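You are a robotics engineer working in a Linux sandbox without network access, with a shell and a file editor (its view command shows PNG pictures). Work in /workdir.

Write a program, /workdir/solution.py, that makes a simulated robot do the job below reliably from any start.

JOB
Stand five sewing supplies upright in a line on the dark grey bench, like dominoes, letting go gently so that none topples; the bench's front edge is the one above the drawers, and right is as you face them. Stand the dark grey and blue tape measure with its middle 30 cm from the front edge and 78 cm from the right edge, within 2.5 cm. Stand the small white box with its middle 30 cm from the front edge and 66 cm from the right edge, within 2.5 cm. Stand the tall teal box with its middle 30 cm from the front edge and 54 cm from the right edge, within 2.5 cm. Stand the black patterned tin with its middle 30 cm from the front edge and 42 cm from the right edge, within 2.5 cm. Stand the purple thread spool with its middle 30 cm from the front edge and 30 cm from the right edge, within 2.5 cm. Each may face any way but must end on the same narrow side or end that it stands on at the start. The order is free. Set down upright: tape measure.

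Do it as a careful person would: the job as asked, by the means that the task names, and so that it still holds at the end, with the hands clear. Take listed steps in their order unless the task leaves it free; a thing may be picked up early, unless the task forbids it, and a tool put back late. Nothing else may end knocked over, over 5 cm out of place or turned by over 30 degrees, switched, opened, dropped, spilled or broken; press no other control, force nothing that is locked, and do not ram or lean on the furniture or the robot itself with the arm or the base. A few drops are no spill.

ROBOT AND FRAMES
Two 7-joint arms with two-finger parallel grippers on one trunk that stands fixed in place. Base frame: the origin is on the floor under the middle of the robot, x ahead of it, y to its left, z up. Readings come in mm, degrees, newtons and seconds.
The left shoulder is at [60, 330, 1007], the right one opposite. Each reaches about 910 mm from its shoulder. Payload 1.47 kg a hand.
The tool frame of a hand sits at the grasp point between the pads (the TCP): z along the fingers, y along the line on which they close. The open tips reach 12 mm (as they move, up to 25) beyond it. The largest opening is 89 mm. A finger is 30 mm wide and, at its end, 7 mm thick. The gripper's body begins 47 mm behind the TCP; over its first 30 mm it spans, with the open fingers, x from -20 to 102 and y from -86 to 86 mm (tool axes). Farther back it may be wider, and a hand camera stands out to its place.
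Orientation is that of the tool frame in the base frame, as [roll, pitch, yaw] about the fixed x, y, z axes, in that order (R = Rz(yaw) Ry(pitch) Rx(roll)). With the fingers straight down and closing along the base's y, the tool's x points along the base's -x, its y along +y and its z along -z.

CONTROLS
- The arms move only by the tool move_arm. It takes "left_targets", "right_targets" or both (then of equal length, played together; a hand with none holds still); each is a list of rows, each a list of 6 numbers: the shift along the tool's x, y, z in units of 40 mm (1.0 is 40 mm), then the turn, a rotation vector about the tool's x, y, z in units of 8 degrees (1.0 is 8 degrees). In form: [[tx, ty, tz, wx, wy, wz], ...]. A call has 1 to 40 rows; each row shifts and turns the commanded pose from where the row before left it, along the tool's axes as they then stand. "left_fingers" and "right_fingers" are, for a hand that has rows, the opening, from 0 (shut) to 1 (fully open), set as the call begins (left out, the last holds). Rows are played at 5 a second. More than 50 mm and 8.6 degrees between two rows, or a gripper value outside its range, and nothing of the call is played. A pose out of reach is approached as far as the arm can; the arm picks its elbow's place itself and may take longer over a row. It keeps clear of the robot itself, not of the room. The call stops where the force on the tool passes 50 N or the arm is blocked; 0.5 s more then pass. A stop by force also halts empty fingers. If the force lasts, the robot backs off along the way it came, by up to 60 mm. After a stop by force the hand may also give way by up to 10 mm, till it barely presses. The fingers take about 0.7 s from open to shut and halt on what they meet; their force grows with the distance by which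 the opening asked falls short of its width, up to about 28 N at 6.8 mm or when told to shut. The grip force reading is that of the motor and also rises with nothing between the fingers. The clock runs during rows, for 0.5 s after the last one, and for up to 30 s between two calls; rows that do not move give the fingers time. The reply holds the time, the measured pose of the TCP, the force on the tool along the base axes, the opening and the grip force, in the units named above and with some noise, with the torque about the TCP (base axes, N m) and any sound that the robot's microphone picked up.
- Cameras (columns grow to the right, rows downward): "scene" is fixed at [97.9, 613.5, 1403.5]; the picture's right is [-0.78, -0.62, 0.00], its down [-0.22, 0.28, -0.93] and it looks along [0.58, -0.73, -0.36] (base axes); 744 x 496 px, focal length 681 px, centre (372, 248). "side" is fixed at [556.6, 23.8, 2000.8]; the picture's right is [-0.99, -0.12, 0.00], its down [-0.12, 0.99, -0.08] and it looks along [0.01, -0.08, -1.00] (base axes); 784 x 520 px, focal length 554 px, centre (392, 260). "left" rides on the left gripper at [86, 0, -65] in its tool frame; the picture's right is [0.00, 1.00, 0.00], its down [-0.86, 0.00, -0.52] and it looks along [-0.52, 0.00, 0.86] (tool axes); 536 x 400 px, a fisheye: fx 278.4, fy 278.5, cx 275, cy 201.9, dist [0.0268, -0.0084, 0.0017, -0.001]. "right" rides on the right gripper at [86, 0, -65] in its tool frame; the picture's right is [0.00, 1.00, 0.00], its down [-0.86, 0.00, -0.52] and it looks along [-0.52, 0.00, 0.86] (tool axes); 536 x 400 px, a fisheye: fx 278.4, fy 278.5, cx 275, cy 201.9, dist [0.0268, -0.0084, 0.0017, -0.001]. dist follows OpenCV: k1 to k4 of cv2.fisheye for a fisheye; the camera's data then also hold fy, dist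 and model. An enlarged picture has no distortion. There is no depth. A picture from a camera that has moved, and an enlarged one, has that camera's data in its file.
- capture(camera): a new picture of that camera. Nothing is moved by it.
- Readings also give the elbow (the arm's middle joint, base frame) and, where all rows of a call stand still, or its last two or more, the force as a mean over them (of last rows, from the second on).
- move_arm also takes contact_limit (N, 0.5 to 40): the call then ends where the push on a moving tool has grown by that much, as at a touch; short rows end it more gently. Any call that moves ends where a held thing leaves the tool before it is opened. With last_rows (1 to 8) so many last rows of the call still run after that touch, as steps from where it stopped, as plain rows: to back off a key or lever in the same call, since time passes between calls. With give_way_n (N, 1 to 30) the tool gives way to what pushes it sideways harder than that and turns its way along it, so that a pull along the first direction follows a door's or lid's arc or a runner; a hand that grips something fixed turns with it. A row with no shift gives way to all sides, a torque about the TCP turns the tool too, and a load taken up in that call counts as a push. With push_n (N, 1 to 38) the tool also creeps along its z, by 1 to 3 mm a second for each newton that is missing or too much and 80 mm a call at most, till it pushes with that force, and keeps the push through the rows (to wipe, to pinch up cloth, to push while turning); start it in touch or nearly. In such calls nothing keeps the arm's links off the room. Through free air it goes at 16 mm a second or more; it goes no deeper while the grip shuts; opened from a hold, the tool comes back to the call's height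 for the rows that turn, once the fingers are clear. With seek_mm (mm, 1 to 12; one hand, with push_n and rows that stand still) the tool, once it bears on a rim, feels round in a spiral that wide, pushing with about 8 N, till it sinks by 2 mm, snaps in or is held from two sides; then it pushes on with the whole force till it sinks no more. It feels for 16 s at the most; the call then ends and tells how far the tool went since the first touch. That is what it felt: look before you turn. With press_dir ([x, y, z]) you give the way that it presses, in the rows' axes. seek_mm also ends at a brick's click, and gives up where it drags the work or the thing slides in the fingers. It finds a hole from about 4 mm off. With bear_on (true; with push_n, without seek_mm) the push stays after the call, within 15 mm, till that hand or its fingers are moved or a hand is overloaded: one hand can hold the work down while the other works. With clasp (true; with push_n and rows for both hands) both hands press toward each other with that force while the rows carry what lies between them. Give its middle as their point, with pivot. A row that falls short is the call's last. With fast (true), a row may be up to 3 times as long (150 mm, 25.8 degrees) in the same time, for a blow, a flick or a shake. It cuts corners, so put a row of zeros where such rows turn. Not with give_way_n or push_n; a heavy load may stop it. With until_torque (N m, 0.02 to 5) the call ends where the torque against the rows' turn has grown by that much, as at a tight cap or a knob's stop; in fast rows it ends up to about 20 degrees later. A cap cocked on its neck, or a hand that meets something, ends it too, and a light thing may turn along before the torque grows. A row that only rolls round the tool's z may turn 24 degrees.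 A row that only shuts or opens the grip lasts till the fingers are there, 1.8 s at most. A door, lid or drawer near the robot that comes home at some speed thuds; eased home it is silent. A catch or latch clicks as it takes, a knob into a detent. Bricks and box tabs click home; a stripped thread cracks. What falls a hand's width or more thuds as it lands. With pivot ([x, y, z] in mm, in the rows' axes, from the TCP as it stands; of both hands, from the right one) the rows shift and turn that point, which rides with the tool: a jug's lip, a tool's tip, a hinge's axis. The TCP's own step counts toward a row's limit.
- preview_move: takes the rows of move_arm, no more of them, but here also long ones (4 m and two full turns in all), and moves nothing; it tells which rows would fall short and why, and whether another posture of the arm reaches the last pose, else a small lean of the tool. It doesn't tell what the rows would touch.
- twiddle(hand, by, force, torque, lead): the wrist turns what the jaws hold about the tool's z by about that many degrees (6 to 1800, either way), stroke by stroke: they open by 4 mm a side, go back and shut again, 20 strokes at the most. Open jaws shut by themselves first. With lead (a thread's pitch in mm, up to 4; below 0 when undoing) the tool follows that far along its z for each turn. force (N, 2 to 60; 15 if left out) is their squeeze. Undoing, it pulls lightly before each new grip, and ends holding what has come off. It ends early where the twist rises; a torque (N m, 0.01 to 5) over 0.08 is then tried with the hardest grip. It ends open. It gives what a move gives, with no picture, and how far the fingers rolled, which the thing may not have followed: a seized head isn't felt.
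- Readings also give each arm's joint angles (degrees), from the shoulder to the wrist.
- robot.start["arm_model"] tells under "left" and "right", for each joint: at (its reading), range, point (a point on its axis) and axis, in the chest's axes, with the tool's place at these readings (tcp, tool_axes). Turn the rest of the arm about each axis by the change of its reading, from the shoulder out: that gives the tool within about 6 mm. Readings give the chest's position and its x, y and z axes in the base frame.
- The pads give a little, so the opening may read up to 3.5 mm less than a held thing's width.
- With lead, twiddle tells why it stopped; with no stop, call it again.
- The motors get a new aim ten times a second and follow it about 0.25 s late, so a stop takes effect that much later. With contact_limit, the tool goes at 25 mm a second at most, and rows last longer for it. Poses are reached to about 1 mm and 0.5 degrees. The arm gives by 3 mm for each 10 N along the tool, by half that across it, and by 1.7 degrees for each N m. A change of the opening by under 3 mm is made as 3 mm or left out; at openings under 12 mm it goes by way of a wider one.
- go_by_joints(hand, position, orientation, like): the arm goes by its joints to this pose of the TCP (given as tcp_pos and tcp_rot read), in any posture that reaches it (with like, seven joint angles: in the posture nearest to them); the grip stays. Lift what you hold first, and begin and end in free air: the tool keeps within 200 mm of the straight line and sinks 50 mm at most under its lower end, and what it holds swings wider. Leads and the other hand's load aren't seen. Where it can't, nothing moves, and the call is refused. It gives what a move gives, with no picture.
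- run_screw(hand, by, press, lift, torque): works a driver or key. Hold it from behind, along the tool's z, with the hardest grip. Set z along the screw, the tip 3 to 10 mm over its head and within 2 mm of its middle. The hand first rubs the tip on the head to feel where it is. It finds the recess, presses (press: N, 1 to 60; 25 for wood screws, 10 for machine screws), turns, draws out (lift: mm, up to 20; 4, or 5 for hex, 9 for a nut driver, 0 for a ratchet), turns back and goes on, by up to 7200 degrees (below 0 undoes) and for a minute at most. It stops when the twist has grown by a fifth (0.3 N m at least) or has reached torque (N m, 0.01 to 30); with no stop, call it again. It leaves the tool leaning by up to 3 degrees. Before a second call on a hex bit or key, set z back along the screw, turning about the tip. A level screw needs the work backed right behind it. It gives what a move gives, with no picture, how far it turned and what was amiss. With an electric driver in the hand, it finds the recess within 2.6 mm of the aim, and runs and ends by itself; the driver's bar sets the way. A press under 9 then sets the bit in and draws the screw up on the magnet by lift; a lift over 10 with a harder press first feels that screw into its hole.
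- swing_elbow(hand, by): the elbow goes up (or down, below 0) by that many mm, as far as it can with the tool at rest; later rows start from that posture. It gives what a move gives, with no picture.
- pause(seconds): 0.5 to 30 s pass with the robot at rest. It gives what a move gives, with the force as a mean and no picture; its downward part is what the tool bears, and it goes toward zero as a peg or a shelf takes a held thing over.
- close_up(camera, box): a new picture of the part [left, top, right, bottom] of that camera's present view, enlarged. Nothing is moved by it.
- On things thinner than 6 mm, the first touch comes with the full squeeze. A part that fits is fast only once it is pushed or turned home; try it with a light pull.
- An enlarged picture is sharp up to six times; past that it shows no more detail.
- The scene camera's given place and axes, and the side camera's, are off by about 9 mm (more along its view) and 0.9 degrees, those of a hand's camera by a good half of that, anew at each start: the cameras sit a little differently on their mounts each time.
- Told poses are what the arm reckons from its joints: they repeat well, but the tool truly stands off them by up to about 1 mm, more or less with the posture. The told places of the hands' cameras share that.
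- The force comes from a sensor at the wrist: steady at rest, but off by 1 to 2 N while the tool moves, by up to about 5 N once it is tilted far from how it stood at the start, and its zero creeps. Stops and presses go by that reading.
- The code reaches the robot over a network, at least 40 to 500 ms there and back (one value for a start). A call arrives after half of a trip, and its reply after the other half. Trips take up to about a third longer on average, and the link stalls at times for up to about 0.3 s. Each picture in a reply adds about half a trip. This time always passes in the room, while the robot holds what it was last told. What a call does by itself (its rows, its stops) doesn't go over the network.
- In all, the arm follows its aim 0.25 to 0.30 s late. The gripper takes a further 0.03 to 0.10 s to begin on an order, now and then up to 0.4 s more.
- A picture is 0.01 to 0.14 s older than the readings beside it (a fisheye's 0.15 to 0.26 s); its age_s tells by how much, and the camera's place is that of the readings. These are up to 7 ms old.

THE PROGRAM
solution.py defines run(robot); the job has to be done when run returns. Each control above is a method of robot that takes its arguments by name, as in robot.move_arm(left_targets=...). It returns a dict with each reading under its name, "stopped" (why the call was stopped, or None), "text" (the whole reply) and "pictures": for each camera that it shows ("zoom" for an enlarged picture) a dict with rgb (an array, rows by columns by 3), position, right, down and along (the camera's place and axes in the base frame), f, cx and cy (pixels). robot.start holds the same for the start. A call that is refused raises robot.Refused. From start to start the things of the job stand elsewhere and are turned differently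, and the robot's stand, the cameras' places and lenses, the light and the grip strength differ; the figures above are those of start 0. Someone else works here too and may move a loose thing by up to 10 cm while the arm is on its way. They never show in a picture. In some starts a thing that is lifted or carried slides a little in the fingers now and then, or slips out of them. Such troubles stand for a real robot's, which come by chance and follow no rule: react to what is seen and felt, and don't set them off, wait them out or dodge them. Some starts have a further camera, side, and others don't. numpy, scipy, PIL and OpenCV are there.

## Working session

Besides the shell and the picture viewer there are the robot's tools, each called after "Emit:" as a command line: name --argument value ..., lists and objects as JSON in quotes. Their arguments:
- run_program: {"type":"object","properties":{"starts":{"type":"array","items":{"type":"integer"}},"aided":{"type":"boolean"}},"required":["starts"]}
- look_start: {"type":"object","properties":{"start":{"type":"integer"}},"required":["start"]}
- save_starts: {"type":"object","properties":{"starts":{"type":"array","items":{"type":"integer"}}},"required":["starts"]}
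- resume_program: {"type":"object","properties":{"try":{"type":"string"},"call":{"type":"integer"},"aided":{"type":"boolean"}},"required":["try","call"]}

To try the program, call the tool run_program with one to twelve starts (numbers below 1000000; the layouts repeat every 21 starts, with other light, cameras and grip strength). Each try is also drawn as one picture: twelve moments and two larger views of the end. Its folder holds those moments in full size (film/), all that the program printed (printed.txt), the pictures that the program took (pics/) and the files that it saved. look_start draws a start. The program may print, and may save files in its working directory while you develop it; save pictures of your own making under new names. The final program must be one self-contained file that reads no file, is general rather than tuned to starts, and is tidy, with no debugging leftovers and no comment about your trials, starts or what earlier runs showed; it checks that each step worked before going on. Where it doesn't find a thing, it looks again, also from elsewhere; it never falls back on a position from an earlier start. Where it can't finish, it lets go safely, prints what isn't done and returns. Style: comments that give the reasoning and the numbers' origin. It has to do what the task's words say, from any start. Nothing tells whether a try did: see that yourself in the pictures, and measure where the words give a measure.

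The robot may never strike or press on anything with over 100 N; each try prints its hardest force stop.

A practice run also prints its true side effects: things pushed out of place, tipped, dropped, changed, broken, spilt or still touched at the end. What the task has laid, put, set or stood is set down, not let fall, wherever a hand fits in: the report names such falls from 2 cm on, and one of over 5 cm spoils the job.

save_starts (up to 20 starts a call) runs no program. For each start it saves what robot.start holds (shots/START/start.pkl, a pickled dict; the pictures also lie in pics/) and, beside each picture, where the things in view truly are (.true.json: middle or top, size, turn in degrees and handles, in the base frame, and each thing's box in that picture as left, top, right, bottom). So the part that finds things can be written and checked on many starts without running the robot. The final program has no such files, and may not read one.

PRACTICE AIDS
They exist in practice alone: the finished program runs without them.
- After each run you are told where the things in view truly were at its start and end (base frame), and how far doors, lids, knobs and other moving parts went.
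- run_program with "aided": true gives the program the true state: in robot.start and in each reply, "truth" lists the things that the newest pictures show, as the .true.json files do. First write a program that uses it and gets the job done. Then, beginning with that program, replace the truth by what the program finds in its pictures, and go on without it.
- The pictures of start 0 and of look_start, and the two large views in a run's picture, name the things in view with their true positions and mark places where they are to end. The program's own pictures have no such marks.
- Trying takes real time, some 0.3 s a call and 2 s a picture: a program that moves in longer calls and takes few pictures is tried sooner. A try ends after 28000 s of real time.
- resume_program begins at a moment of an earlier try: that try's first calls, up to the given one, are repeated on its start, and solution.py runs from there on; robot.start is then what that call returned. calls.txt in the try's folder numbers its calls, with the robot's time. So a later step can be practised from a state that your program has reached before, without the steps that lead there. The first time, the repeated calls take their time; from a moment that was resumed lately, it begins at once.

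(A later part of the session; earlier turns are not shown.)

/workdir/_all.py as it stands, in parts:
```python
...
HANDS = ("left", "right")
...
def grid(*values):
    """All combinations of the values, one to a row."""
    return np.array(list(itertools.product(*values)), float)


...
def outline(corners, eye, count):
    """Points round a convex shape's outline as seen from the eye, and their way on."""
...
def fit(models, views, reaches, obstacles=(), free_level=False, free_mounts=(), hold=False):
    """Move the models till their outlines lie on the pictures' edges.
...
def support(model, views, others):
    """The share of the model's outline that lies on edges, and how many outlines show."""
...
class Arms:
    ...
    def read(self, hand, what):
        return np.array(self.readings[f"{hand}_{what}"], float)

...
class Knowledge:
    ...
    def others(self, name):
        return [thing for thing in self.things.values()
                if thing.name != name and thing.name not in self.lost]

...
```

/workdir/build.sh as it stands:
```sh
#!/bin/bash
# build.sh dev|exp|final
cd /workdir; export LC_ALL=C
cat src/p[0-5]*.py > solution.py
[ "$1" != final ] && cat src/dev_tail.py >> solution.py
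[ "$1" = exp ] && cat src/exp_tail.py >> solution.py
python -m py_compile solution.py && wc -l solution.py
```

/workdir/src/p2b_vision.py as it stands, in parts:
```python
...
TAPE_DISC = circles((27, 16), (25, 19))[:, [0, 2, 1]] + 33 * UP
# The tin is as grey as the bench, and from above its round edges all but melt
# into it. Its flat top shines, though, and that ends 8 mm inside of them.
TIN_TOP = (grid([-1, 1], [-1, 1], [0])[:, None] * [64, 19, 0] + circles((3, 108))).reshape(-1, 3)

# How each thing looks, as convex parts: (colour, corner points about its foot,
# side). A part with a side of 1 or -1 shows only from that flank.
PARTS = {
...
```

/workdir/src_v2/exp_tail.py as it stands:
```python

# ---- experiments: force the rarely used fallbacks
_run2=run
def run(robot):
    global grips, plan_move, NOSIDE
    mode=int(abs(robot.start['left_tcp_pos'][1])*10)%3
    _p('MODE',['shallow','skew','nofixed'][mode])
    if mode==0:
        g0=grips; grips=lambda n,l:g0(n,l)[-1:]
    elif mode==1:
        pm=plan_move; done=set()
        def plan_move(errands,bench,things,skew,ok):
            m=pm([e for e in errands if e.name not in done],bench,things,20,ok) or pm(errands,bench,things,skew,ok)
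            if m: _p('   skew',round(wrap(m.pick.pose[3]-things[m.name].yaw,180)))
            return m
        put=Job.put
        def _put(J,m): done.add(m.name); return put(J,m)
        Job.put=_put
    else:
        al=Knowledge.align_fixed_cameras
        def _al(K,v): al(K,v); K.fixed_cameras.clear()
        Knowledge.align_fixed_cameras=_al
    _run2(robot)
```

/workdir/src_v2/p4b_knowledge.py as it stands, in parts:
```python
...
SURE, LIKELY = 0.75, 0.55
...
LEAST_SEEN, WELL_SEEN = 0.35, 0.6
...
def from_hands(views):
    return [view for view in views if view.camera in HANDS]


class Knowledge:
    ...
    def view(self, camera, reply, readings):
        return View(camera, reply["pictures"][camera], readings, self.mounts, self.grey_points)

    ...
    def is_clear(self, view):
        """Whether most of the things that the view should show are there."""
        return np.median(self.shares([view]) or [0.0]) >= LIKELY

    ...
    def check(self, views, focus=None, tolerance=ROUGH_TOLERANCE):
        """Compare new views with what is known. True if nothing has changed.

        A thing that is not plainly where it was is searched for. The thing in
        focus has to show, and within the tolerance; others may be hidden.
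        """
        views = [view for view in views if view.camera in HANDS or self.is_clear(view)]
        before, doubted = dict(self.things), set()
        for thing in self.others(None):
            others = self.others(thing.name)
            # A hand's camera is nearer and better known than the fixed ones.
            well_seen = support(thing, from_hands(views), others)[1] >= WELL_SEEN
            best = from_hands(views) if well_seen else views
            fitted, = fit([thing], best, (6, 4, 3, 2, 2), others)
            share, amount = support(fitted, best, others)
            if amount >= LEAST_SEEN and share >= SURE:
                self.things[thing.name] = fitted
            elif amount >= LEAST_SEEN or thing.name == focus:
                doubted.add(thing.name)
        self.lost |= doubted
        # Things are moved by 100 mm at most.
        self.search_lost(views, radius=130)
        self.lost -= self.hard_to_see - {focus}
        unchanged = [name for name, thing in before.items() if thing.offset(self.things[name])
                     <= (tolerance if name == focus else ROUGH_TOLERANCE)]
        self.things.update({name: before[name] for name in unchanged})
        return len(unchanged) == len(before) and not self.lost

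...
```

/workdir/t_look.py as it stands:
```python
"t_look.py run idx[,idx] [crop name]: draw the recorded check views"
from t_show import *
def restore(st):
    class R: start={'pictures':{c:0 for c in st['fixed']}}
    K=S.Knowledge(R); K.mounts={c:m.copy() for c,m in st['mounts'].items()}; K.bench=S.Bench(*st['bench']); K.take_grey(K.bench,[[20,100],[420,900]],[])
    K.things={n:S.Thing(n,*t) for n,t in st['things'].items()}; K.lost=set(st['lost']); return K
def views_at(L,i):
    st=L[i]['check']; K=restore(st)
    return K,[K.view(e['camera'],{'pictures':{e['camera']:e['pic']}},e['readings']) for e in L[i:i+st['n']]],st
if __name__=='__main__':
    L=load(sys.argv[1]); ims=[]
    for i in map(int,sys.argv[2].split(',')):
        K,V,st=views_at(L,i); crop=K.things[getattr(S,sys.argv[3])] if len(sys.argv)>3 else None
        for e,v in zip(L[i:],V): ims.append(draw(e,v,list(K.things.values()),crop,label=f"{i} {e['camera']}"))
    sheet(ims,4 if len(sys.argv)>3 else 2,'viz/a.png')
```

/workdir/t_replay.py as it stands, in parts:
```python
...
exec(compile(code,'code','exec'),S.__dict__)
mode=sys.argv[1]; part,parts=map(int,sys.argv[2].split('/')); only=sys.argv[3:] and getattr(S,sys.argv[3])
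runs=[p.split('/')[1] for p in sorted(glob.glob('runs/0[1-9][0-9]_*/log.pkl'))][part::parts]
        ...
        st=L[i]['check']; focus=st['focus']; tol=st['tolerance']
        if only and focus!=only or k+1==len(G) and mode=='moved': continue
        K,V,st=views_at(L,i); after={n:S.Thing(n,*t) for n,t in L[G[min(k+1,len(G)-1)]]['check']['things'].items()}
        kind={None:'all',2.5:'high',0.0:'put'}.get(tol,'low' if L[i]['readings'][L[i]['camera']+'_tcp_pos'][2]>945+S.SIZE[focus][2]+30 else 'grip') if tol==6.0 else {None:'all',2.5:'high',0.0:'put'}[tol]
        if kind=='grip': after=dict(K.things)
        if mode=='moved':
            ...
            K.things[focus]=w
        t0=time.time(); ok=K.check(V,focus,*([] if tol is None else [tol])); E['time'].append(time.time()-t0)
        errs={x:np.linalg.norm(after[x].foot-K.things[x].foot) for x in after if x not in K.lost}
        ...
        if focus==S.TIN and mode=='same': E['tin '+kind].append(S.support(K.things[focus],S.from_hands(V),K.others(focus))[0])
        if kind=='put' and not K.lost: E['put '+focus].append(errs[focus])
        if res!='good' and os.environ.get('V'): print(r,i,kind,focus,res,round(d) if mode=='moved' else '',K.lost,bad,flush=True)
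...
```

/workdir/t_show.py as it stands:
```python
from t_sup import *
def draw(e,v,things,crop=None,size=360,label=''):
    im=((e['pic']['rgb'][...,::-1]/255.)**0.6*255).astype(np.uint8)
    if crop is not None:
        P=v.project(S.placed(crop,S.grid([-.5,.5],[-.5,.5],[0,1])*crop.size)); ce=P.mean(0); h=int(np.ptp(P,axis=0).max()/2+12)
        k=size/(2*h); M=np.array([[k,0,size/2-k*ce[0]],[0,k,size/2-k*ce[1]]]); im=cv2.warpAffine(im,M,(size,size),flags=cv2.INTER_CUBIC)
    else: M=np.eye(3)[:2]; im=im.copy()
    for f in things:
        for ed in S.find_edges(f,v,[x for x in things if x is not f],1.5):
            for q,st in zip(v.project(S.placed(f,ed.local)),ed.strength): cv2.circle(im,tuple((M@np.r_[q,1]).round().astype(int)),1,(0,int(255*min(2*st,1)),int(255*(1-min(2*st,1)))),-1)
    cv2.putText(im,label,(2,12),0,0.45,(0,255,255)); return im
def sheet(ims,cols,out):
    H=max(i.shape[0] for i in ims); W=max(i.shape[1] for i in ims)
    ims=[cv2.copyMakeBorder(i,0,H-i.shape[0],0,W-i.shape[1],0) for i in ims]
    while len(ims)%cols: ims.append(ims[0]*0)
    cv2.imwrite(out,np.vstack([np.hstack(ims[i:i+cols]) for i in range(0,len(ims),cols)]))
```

```bash
cd /workdir; (V=1 SRC=src_v2 timeout 570 python t_replay.py same 0/1 TIN > o1.txt 2>&1 &); time V=1 timeout 570 python t_replay.py same 0/1 TIN > o2.txt 2>&1; sleep 25; cat o1.txt; echo; cat o2.txt
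```

```text
010_start108 38 high black tin changed  set() {}
010_start113 36 high black tin changed  set() {}
011_start119 44 high black tin changed  set() {}
011_start121 48 high black tin changed  set() {}
011_start121 58 high black tin changed  set() {}
011_start121 65 grip black tin bad  set() {'thread spool': np.float64(21.9)}
011_start125 37 high black tin changed  set() {}
015_start198 13 high black tin changed  set() {}
015_start226 27 high black tin changed  set() {}
015_start352 34 high black tin changed  set() {}
016_start157 24 high black tin changed  set() {}
016_start157 30 low black tin lost  {'black tin'} {}
016_start157 37 low black tin lost  {'black tin'} {}
016_start157 74 low black tin lost  {'black tin'} {}
016_start157 81 low black tin lost  {'black tin'} {}
[(('grip', 'bad'), 1), (('grip', 'good'), 72), (('high', 'changed'), 10), (('high', 'good'), 77), (('low', 'good'), 73), (('low', 'lost'), 4), (('put', 'good'), 72)]
put black tin 72 [0. 0. 0. 0. 0.]
time 309 [0.03 0.05 0.09 0.39 0.51]
tin grip 73 [0.38 0.51 0.73 0.85 0.95]
tin high 87 [0.53 0.67 0.81 0.9  0.98]
tin low 77 [0.4  0.65 0.77 0.9  0.94]
tin put 72 [0.53 0.59 0.77 0.89 0.95]

010_start113 36 high black tin changed  set() {}
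011_start119 44 high black tin changed  set() {}
011_start121 48 high black tin changed  set() {}
011_start121 58 high black tin changed  set() {}
011_start121 65 grip black tin bad  set() {'thread spool': np.float64(21.9)}
011_start123 34 high black tin changed  set() {}
013_start141 44 high black tin changed  set() {}
015_start198 13 high black tin changed  set() {}
015_start226 27 high black tin changed  set() {}
015_start282 13 high black tin changed  set() {}
015_start352 34 high black tin changed  set() {}
016_start155 34 high black tin changed  set() {}
016_start157 24 high black tin changed  set() {}
016_start157 34 high black tin changed  set() {}
016_start157 71 high black tin changed  set() {}
016_start157 85 high black tin changed  set() {}
[(('grip', 'bad'), 1), (('grip', 'good'), 72), (('high', 'changed'), 15), (('high', 'good'), 72), (('low', 'good'), 77), (('put', 'good'), 72)]
put black tin 72 [0.16 0.6  1.48 3.27 5.22]
time 309 [0.04 0.05 0.08 0.13 0.54]
tin grip 73 [0.62 0.69 0.78 0.9  0.96]
tin high 87 [0.75 0.83 0.91 0.96 0.98]
tin low 77 [0.72 0.8  0.9  0.92 0.95]
tin put 72 [0.79 0.85 0.92 0.96 0.99]
real	1m17.203s
user	1m14.667s
sys	0m1.257s
```

```bash
cd /workdir && (V=1 SRC=src_v2 timeout 570 python t_replay.py moved 0/1 TIN > o1.txt 2>&1 &); time V=1 timeout 570 python t_replay.py moved 0/1 TIN > o2.txt 2>&1; sleep 10; cat o1.txt; echo; cat o2.txt
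```

```text
010_start108 44 low black tin lost 66 {'black tin'} {}
010_start109 29 low black tin lost 25 {'black tin'} {}
010_start110 32 put black tin bad 14 set() {'black tin': np.float64(7.7)}
010_start111 59 low black tin lost 70 {'black tin'} {}
010_start111 60 grip black tin lost 82 {'black tin'} {}
010_start113 40 low black tin lost 56 {'black tin'} {}
010_start113 43 put black tin bad 13 set() {'black tin': np.float64(6.8)}
010_start115 25 put black tin bad 15 set() {'black tin': np.float64(6.9)}
011_start117 36 low black tin lost 61 {'black tin'} {}
011_start119 50 low black tin lost 62 {'black tin'} {}
011_start119 54 put black tin bad 14 set() {'black tin': np.float64(8.2)}
011_start121 58 high black tin bad 63 set() {'thread spool': np.float64(21.9)}
011_start121 65 grip black tin bad 95 set() {'thread spool': np.float64(21.9)}
011_start125 51 put black tin bad 9 set() {'black tin': np.float64(6.8)}
011_start133 48 grip black tin lost 84 {'black tin'} {}
011_start134 43 low black tin lost 81 {'black tin'} {}
011_start134 44 grip black tin lost 78 {'black tin'} {}
011_start134 50 low black tin lost 17 {'black tin'} {}
012_start126 32 low black tin lost 84 {'black tin'} {}
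012_start127 47 low black tin lost 96 {'black tin'} {}
012_start128 33 low black tin lost 48 {'black tin'} {}
012_start129 29 put black tin bad 11 set() {'black tin': np.float64(10.2)}
012_start130 34 high black tin lost 52 {'black tin'} {}
012_start130 36 low black tin lost 48 {'black tin'} {}
012_start130 37 grip black tin lost 13 {'black tin'} {}
012_start131 36 low black tin lost 91 {'black tin'} {}
012_start132 55 put black tin bad 13 set() {'black tin': np.float64(9.2)}
012_start136 36 low black tin lost 45 {'black tin'} {}
013_start140 39 low black tin lost 32 {'black tin'} {}
013_start140 42 put black tin bad 25 set() {'black tin': np.float64(7.5)}
013_start146 36 low black tin lost 42 {'black tin'} {}
013_start147 45 put black tin bad 9 set() {'black tin': np.float64(8.0)}
013_start148 47 low black tin lost 71 {'black tin'} {}
013_start150 48 grip black tin lost 40 {'black tin'} {}
013_start163 29 low black tin lost 82 {'black tin'} {}
015_start177 16 grip black tin lost 81 {'black tin'} {}
015_start198 13 high black tin lost 82 {'black tin'} {}
015_start198 15 high black tin lost 62 {'black tin'} {}
015_start198 17 low black tin lost 52 {'black tin'} {}
015_start198 18 grip black tin lost 94 {'black tin'} {}
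015_start198 20 put black tin bad 19 set() {'black tin': np.float64(10.1)}
015_start205 34 high black tin lost 92 {'black tin'} {}
015_start219 18 put black tin bad 12 set() {'black tin': np.float64(6.3)}
015_start247 37 low black tin lost 63 {'black tin'} {}
015_start247 41 put black tin bad 14 set() {'black tin': np.float64(10.7)}
015_start282 15 low black tin lost 74 {'black tin'} {}
015_start310 37 low black tin lost 72 {'black tin'} {}
015_start310 41 put black tin bad 8 set() {'black tin': np.float64(8.1)}
015_start352 40 low black tin lost 89 {'black tin'} {}
016_start151 29 low black tin lost 54 {'black tin'} {}
016_start152 30 grip black tin lost 66 {'black tin'} {}
016_start153 37 grip black tin lost 46 {'black tin'} {}
016_start155 37 grip black tin lost 31 {'black tin'} {}
016_start157 24 high black tin lost 35 {'black tin'} {}
016_start157 71 high black tin lost 70 {'black tin'} {}
016_start157 78 high black tin lost 48 {'black tin'} {}
016_start157 89 grip black tin lost 56 {'black tin'} {}
016_start158 47 low black tin lost 64 {'black tin'} {}
016_start159 54 low black tin lost 37 {'black tin'} {}
016_start159 58 put black tin bad 14 set() {'black tin': np.float64(10.9)}
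016_start162 51 low black tin lost 84 {'black tin'} {}
016_start169 36 low black tin lost 81 {'black tin'} {}
016_start169 37 grip black tin bad 21 set() {'black tin': np.float64(13.8)}
[(('grip', 'bad'), 2), (('grip', 'good'), 60), (('grip', 'lost'), 11), (('high', 'bad'), 1), (('high', 'good'), 79), (('high', 'lost'), 7), (('low', 'good'), 45), (('low', 'lost'), 28), (('put', 'bad'), 14), (('put', 'good'), 58)]
put black tin 72 [ 0.    0.26  2.06  8.   10.85]
time 305 [0.06 0.23 0.35 0.47 0.88]

010_start110 32 put black tin bad 14 set() {'black tin': np.float64(6.6)}
011_start119 54 put black tin bad 14 set() {'black tin': np.float64(7.0)}
011_start120 51 put black tin bad 14 set() {'black tin': np.float64(6.4)}
011_start121 58 high black tin lost 63 {'black tin'} {'thread spool': np.float64(21.9)}
011_start121 65 grip black tin bad 95 set() {'thread spool': np.float64(21.9)}
011_start121 98 put black tin bad 17 set() {'black tin': np.float64(8.7)}
011_start134 46 put black tin bad 14 set() {'black tin': np.float64(6.2)}
012_start128 35 put black tin bad 15 set() {'black tin': np.float64(6.2)}
012_start129 29 put black tin bad 11 set() {'black tin': np.float64(8.6)}
012_start132 55 put black tin bad 13 set() {'black tin': np.float64(6.6)}
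013_start163 30 grip black tin lost 44 {'black tin'} {}
015_start198 18 grip black tin lost 94 {'black tin'} {}
016_start152 32 put black tin bad 12 set() {'black tin': np.float64(6.8)}
[(('grip', 'bad'), 1), (('grip', 'good'), 70), (('grip', 'lost'), 2), (('high', 'good'), 86), (('high', 'lost'), 1), (('low', 'good'), 73), (('put', 'bad'), 9), (('put', 'good'), 63)]
put black tin 72 [0.47 0.98 2.1  6.17 8.7 ]
time 305 [0.06 0.26 0.43 0.56 1.08]
real	2m50.588s
user	2m47.682s
sys	0m0.848s
```

```bash
cd /workdir && python - <<'E'
s=open('t_replay.py').read()
s=s.replace("only=sys.argv[3:] and getattr(S,sys.argv[3])","only=sys.argv[3:] and getattr(S,sys.argv[3],None)")
s=s.replace("        if kind=='grip': after","        if os.environ.get('KIND',kind)!=kind: continue\n        if kind=='grip': after")
s=s.replace("        if only and focus!=only or","        if os.environ.get('KIND')=='put' and tol!=0 or only and focus!=only or")
s=s.replace("        t0=time.time(); ok","        if os.environ.get('LOSE'): K.lost.add(focus)\n        t0=time.time(); ok")
s=s.replace("        if kind=='put' and not K.lost:","        if kind=='put' and not K.lost: E['share '+focus].append(S.support(K.things[focus],V,K.others(focus))[0])\n        if kind=='put' and not K.lost:")
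open('t_replay.py','w').write(s)
E
(KIND=put V=1 timeout 570 python t_replay.py moved 0/1 > o1.txt 2>&1 &); time LOSE=1 KIND=put V=1 timeout 570 python t_replay.py moved 0/1 > o2.txt 2>&1; sleep 10; cat o1.txt; echo; cat o2.txt; grep -n -B3 -A12 "check#58 " runs/011_start121/out.txt | cut -c1-200
```

```text
010_start108 48 put black tin bad 9 set() {'black tin': np.float64(6.0)}
010_start111 63 put black tin bad 12 set() {'black tin': np.float64(7.4)}
010_start112 31 put tape measure bad 8 set() {'tape measure': np.float64(6.3)}
010_start116 61 put black tin bad 13 set() {'black tin': np.float64(6.6)}
011_start118 41 put tape measure bad 9 set() {'tape measure': np.float64(9.5)}
011_start121 37 put tape measure bad 18 set() {'tape measure': np.float64(6.1)}
011_start121 75 put teal box bad 21 set() {'black tin': np.float64(6.3)}
011_start124 21 put tape measure bad 21 set() {'tape measure': np.float64(7.1)}
012_start127 21 put tape measure bad 9 set() {'tape measure': np.float64(8.8)}
012_start127 51 put black tin bad 13 set() {'black tin': np.float64(7.3)}
012_start128 35 put black tin bad 17 set() {'black tin': np.float64(11.6)}
012_start129 29 put black tin bad 24 set() {'black tin': np.float64(8.6)}
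012_start130 18 put tape measure bad 16 set() {'tape measure': np.float64(6.7)}
012_start138 51 put black tin bad 9 set() {'black tin': np.float64(6.3)}
012_start142 61 put black tin bad 14 set() {'black tin': np.float64(6.7)}
013_start140 42 put black tin bad 11 set() {'black tin': np.float64(6.0)}
013_start149 18 put tape measure bad 9 set() {'tape measure': np.float64(9.8)}
015_start177 18 put black tin bad 16 set() {'black tin': np.float64(9.4)}
015_start184 32 put black tin bad 12 set() {'black tin': np.float64(9.0)}
015_start198 41 put tape measure bad 12 set() {'tape measure': np.float64(6.8)}
015_start219 32 put white box bad 22 set() {'black tin': np.float64(7.0)}
015_start219 39 put tape measure lost 20 {'tape measure'} {}
015_start247 41 put black tin bad 14 set() {'black tin': np.float64(9.6)}
016_start157 21 put thread spool bad 12 set() {'black tin': np.float64(6.7)}
016_start157 68 put tape measure bad 23 set() {'tape measure': np.float64(7.4)}
016_start159 58 put black tin bad 11 set() {'black tin': np.float64(9.6)}
[(('put', 'bad'), 25), (('put', 'good'), 341), (('put', 'lost'), 1)]
put black tin 72 [ 0.33  0.73  1.98  7.23 11.63]
put tape measure 71 [0.   0.05 0.27 6.34 9.76]
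put teal box 75 [0.   0.03 0.16 0.56 2.15]
put thread spool 74 [0.   0.03 0.24 0.66 0.98]
put white box 74 [0.   0.   0.19 0.31 0.46]
share black tin 72 [0.67 0.77 0.88 0.94 0.98]
share tape measure 71 [0.63 0.76 0.96 0.98 0.99]
share teal box 75 [0.87 0.99 1.   1.   1.  ]
share thread spool 74 [0.79 0.99 1.   1.   1.  ]
share white box 74 [0.97 1.   1.   1.   1.  ]
time 367 [0.05 0.09 0.45 0.93 1.05]

011_start121 37 put tape measure bad 18 set() {'thread spool': np.float64(20.8), 'black tin': np.float64(16.8)}
011_start121 75 put teal box bad 21 set() {'black tin': np.float64(6.3)}
012_start128 35 put black tin bad 17 set() {'black tin': np.float64(6.2)}
012_start129 29 put black tin bad 24 set() {'black tin': np.float64(8.6)}
015_start219 32 put white box bad 22 set() {'black tin': np.float64(7.0)}
015_start219 39 put tape measure lost 20 {'tape measure'} {}
016_start157 21 put thread spool bad 12 set() {'black tin': np.float64(6.7)}
016_start157 68 put tape measure bad 23 set() {'tape measure': np.float64(7.4)}
[(('put', 'bad'), 7), (('put', 'good'), 359), (('put', 'lost'), 1)]
put black tin 72 [0.31 0.64 1.51 3.93 8.64]
put tape measure 71 [0.   0.04 0.17 0.66 7.42]
put teal box 75 [0.   0.02 0.18 0.53 1.16]
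put thread spool 74 [0.   0.04 0.25 0.55 0.84]
put white box 74 [0.   0.02 0.19 0.31 0.46]
share black tin 72 [0.77 0.84 0.9  0.95 0.98]
share tape measure 71 [0.91 0.94 0.96 0.98 0.99]
share teal box 75 [0.93 0.99 1.   1.   1.  ]
share thread spool 74 [0.79 0.99 1.   1.   1.  ]
share white box 74 [0.97 1.   1.   1.   1.  ]
time 367 [0.07 0.17 0.5  0.93 1.05]
35-  pick False width 83.7
36-  refused plan teal box right [ 477. -379. 1055.  -45.   25.] [ 584. -528. 1055.  -45.   25.]
37-black tin right t=237.1 pick [ 330. -436. 1029.   46.   25.] place [ 499. -613. 1029.  -45.   25.] cost 29 vias 0 lift 14 0.7s
38:  check#58 black tin tol=2.5 ok=False CHANGED thr by 21.9mm -2deg  [tea0.92/2.1 whi1.00/3.5 thr0.79/3.9 tap0.85/3.4 bla0.82/2.6] 0.2s
39-  pick False width 83.7
40-  refused plan teal box right [ 477. -379. 1055.  -45.   25.] [ 584. -528. 1055.  -45.   25.]
41-black tin right t=243.0 pick [ 330. -436. 1029.   46.   25.] place [ 499. -613. 1029.  -45.   25.] cost 29 vias 0 lift 14 0.7s
42-  check#61 black tin tol=2.5 ok=True   [tea0.92/2.1 whi1.00/3.5 thr0.79/3.9 tap0.85/3.4 bla0.82/2.6] 0.1s
43-  check#64 black tin tol=6.0 ok=True   [tea1.00/0.4 whi1.00/0.1 thr0.97/1.5 tap0.00/0.0 bla0.89/1.0] 0.1s
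44-  check#65 black tin tol=6.0 ok=False CHANGED thr by 21.9mm 2deg  [tea0.91/2.0 whi1.00/3.3 thr0.89/1.9 tap0.85/3.4 bla0.91/1.7] 0.2s
45-  pick False width 83.7
46-  refused plan teal box right [ 477. -379. 1055.  -45.   25.] [ 584. -528. 1055.  -45.   25.]
47-  refused plan black tin right [ 330. -436. 1029.   46.   25.] [ 499. -613. 1029.  -45.   25.]
48-teal box right t=261.7 pick [ 477. -379. 1052.  -45.   20.] place [ 584. -528. 1052.  -45.   20.] cost 26 vias 0 lift 14 0.7s
49-  check#68 teal box tol=2.5 ok=True   [tea0.93/2.4 whi1.00/4.1 thr0.78/2.2 tap0.89/4.5 bla0.84/1.8] 0.1s
50-  check#71 teal box tol=6.0 ok=True   [tea1.00/1.0 whi1.00/0.8 thr0.00/0.2 tap0.97/1.1 bla1.00/0.8] 0.0s
real	4m8.582s
user	4m4.741s
sys	0m0.879s
```

```bash
cd /workdir && python - <<'E'
p='src/p4b_knowledge.py'; s=open(p).read()
old=s[s.index('        A thing that is not plainly where it was'):s.index('        self.lost |= doubted')]
new='''        A thing that is not plainly where it was is searched for. So is the
        thing in focus, since its flanks alone would also fit a pose that is off
        lengthwise. It has to show, and within the tolerance; others may be hidden.
        """
        views = [view for view in views if view.camera in HANDS or self.is_clear(view)]
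        before, doubted = dict(self.things), {focus} if focus else set()
        for thing in self.others(focus):
            others = self.others(thing.name)
            # A hand's camera is nearer and better known than the fixed ones.
            well_seen = support(thing, from_hands(views), others)[1] >= WELL_SEEN
            best = from_hands(views) if well_seen else views
            fitted, = fit([thing], best, (6, 4, 3, 2, 2), others)
            share, amount = support(fitted, best, others)
            if amount >= LEAST_SEEN and share >= SURE:
                self.things[thing.name] = fitted
            elif amount >= LEAST_SEEN:
                doubted.add(thing.name)
'''
s=s.replace(old,new); open(p,'w').write(s)
E
(V=1 timeout 1500 python t_replay.py same 0/2 > o1.txt 2>&1 &); time V=1 timeout 1500 python t_replay.py same 1/2 > o2.txt 2>&1; sleep 30; cat o1.txt; echo; cat o2.txt
```

```text
010_start111 37 low thread spool lost  {'thread spool'} {}
010_start113 36 high black tin changed  set() {}
010_start113 47 low thread spool changed  set() {}
011_start119 44 high black tin changed  set() {}
011_start121 14 high white box bad  set() {'black tin': np.float64(16.5)}
011_start121 17 high white box bad  set() {'black tin': np.float64(16.6)}
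011_start121 21 grip white box bad  set() {'black tin': np.float64(16.6)}
011_start121 27 high tape measure lost  {'black tin'} {'thread spool': np.float64(21.7)}
011_start121 30 high tape measure bad  set() {'black tin': np.float64(15.1)}
011_start121 34 grip tape measure bad  set() {'black tin': np.float64(15.8)}
011_start121 37 put tape measure bad  set() {'thread spool': np.float64(20.8), 'black tin': np.float64(16.8)}
011_start121 48 high black tin changed  set() {}
011_start121 55 grip teal box bad  set() {'thread spool': np.float64(21.2), 'black tin': np.float64(13.2)}
011_start121 58 high black tin changed  set() {}
011_start121 65 grip black tin bad  set() {'thread spool': np.float64(21.9)}
011_start121 72 grip teal box bad  set() {'black tin': np.float64(13.6)}
011_start121 75 put teal box bad  set() {'black tin': np.float64(6.3)}
011_start121 78 high thread spool changed  set() {}
011_start121 94 low black tin changed  set() {}
011_start123 34 high black tin changed  set() {}
011_start125 36 low thread spool changed  set() {}
011_start125 37 high black tin changed  set() {}
012_start126 22 low white box changed  set() {}
012_start128 35 put black tin bad  set() {'black tin': np.float64(6.1)}
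012_start132 27 low white box changed  set() {}
012_start139 17 low white box lost  {'white box'} {}
012_start139 18 all None changed  set() {}
013_start140 22 low white box changed  set() {}
013_start143 22 low white box changed  set() {}
013_start147 37 low thread spool changed  set() {}
015_start226 27 high black tin changed  set() {}
016_start155 34 high black tin changed  set() {}
[(('all', 'changed'), 1), (('all', 'good'), 35), (('grip', 'bad'), 5), (('grip', 'good'), 179), (('high', 'bad'), 3), (('high', 'changed'), 9), (('high', 'good'), 190), (('high', 'lost'), 1), (('low', 'changed'), 8), (('low', 'good'), 183), (('low', 'lost'), 2), (('put', 'bad'), 3), (('put', 'good'), 179)]
put black tin 36 [0.34 0.74 1.43 3.56 6.09]
put tape measure 36 [0.   0.03 0.15 0.47 4.  ]
put teal box 38 [0.   0.03 0.13 0.48 0.8 ]
put thread spool 36 [0.   0.07 0.26 0.61 0.7 ]
put white box 36 [0.   0.07 0.22 0.35 0.46]
share black tin 36 [0.77 0.84 0.9  0.94 0.97]
share tape measure 36 [0.91 0.94 0.96 0.97 0.98]
share teal box 38 [0.93 0.99 1.   1.   1.  ]
share thread spool 36 [0.79 0.99 1.   1.   1.  ]
share white box 36 [0.99 1.   1.   1.   1.  ]
time 798 [0.05 0.13 0.4  0.73 1.42]
tin grip 37 [0.68 0.71 0.79 0.9  0.96]
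tin high 43 [0.84 0.88 0.93 0.96 0.98]
tin low 37 [0.78 0.85 0.9  0.92 0.96]
tin put 36 [0.81 0.86 0.93 0.96 0.97]

010_start108 37 low thread spool changed  set() {}
010_start108 38 high black tin changed  set() {}
010_start110 36 low thread spool changed  set() {}
011_start124 37 low white box lost  {'white box'} {}
011_start124 38 all None changed  set() {}
011_start124 81 high white box changed  set() {}
012_start142 28 grip white box lost  {'tape measure'} {}
013_start141 44 high black tin changed  set() {}
013_start146 34 high black tin changed  set() {}
013_start163 43 low thread spool changed  set() {}
015_start198 13 high black tin changed  set() {}
015_start198 15 high black tin changed  set() {}
015_start219 32 put white box bad  set() {'black tin': np.float64(7.0)}
015_start282 13 high black tin changed  set() {}
015_start282 36 low white box changed  set() {}
015_start352 34 high black tin changed  set() {}
016_start154 37 low thread spool changed  set() {}
016_start157 21 put thread spool bad  set() {'black tin': np.float64(6.7)}
016_start157 24 high black tin changed  set() {}
016_start157 27 high black tin changed  set() {}
016_start157 34 high black tin changed  set() {}
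016_start157 68 put tape measure bad  set() {'tape measure': np.float64(7.4)}
016_start157 71 high black tin changed  set() {}
016_start157 78 high black tin changed  set() {}
016_start157 85 high black tin changed  set() {}
016_start159 37 low thread spool lost  {'thread spool'} {}
016_start159 38 all None changed  set() {}
016_start162 27 low white box changed  set() {}
[(('all', 'changed'), 2), (('all', 'good'), 41), (('grip', 'good'), 185), (('grip', 'lost'), 1), (('high', 'changed'), 14), (('high', 'good'), 190), (('low', 'changed'), 6), (('low', 'good'), 190), (('low', 'lost'), 2), (('put', 'bad'), 3), (('put', 'good'), 182)]
put black tin 36 [0.43 0.64 1.54 2.86 5.04]
put tape measure 36 [0.03 0.06 0.22 2.   7.42]
put teal box 37 [0.   0.04 0.19 0.55 0.92]
put thread spool 38 [0.   0.03 0.24 0.49 0.82]
put white box 38 [0.   0.   0.16 0.26 0.38]
share black tin 36 [0.82 0.86 0.91 0.96 0.98]
share tape measure 36 [0.91 0.94 0.97 0.98 0.99]
share teal box 37 [0.93 0.99 1.   1.   1.  ]
share thread spool 38 [0.98 0.99 1.   1.   1.  ]
share white box 38 [0.97 0.99 1.   1.   1.  ]
time 816 [0.05 0.13 0.41 0.9  1.08]
tin grip 36 [0.62 0.68 0.76 0.89 0.94]
tin high 44 [0.81 0.84 0.9  0.97 0.98]
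tin low 40 [0.72 0.77 0.89 0.93 0.95]
tin put 36 [0.83 0.87 0.93 0.97 0.98]
real	7m19.236s
user	7m14.040s
sys	0m0.979s
```

```bash
cd /workdir && grep -A3 "check#28 " runs/012_start142/out.txt | cut -c1-200; grep -B2 -A2 "check#39 " runs/015_start219/out.txt | cut -c1-200; python t_look.py 012_start142 28 TAPE; cp viz/a.png viz/b.png; python t_look.py 015_start219 39 TAPE; python - <<'E'
import cv2,numpy as np
a,b=cv2.imread('viz/b.png'),cv2.imread('viz/a.png'); cv2.imwrite('viz/a.png',np.vstack([a,b]))
E
```

```text
  check#28 white box tol=6.0 ok=False  LOST {'tape measure'} [tea1.00/0.6 whi0.64/1.8 thr1.00/3.7 tap0.27/1.5 bla0.86/1.7] 1.1s
  check#31 None tol=None ok=True   [tea0.92/1.6 whi0.94/2.9 thr1.00/3.7 tap0.96/3.9 bla0.83/1.9] 0.6s
  pick False width 88.9
  refused plan white box right [ 601. -313.  973.   25.    0.] [ 668. -442.  973.  -45.    0.]
  pick True width 32.0
   stop t=189.2 right tcp=[789.8, -320.4, 987.6] w=32.0 F=[0.6, 0.2, -1.3] lim=3 stopped in row 15 (right hand): the forc
  check#39 tape measure tol=0.0 ok=False tap by 2.1mm 1deg  [tea1.00/1.1 whi1.00/2.0 thr0.99/2.0 tap0.94/2.2 bla0.95/1.0] 0.1s
  put: miss 3.3 tea(621,-491,-45) whi(705,-404,-54) thr(263,-508,-49) tap(792,-321,-44) bla(536,-575,-45)
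thread spool right t=195.3 pick [ 263. -508.  979.   51.   25.] place [ 451. -661.  979.  -45.   25.] cost 34 vias 0 lift 10 0.6s
```

View /workdir/viz/a.png

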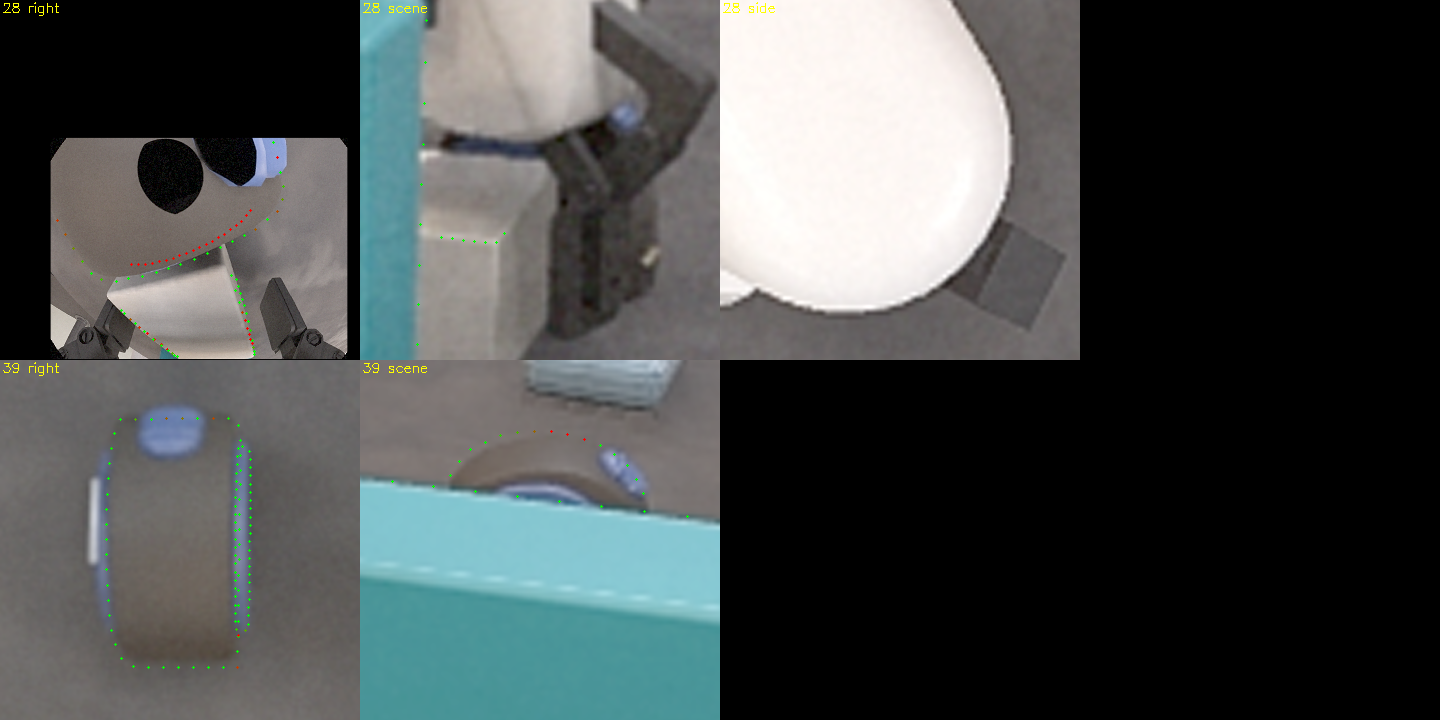

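```bash
cd /workdir && python - <<'E'
p='src/p2b_vision.py'; s=open(p).read()
old=s[s.index('# The tin is as grey as the bench'):s.index('\n# How each thing looks')]
new='''# The tin is as grey as the bench, and from above its round edges all but melt
# into it. Its top shines, though, up to a rim 8 mm inside of its outline.
TIN_TOP = grid([-67, 67], [-22, 22], [108])
'''
s=s.replace(old,new); open(p,'w').write(s)
E
(V=1 timeout 570 python t_replay.py same 0/1 TIN > o1.txt 2>&1 &); time V=1 timeout 570 python t_replay.py moved 0/1 TIN > o2.txt 2>&1; sleep 10; tail -8 o1.txt; echo; cat o2.txt; ./build.sh dev
```

```text
[(('grip', 'bad'), 1), (('grip', 'good'), 72), (('high', 'changed'), 17), (('high', 'good'), 70), (('low', 'changed'), 1), (('low', 'good'), 76), (('put', 'good'), 72)]
put black tin 72 [0.29 0.66 1.46 3.07 5.96]
share black tin 72 [0.78 0.84 0.9  0.95 0.97]
time 309 [0.22 0.25 0.39 0.53 0.71]
tin grip 73 [0.62 0.69 0.77 0.89 0.95]
tin high 87 [0.78 0.85 0.92 0.96 0.98]
tin low 77 [0.71 0.8  0.9  0.93 0.96]
tin put 72 [0.81 0.86 0.93 0.96 0.98]

010_start115 25 put black tin bad 15 set() {'black tin': np.float64(6.1)}
011_start121 58 high black tin lost 63 {'black tin'} {'thread spool': np.float64(21.9)}
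011_start121 65 grip black tin bad 95 set() {'thread spool': np.float64(21.9)}
012_start129 29 put black tin bad 11 set() {'black tin': np.float64(8.7)}
013_start163 30 grip black tin lost 44 {'black tin'} {}
015_start198 18 grip black tin lost 94 {'black tin'} {}
[(('grip', 'bad'), 1), (('grip', 'good'), 70), (('grip', 'lost'), 2), (('high', 'good'), 86), (('high', 'lost'), 1), (('low', 'good'), 73), (('put', 'bad'), 2), (('put', 'good'), 70)]
put black tin 72 [0.31 0.63 1.47 3.31 8.71]
share black tin 72 [0.78 0.85 0.9  0.95 0.97]
time 305 [0.22 0.25 0.4  0.54 0.98]
1631 solution.py
real	2m50.765s
user	2m47.755s
sys	0m0.854s
```

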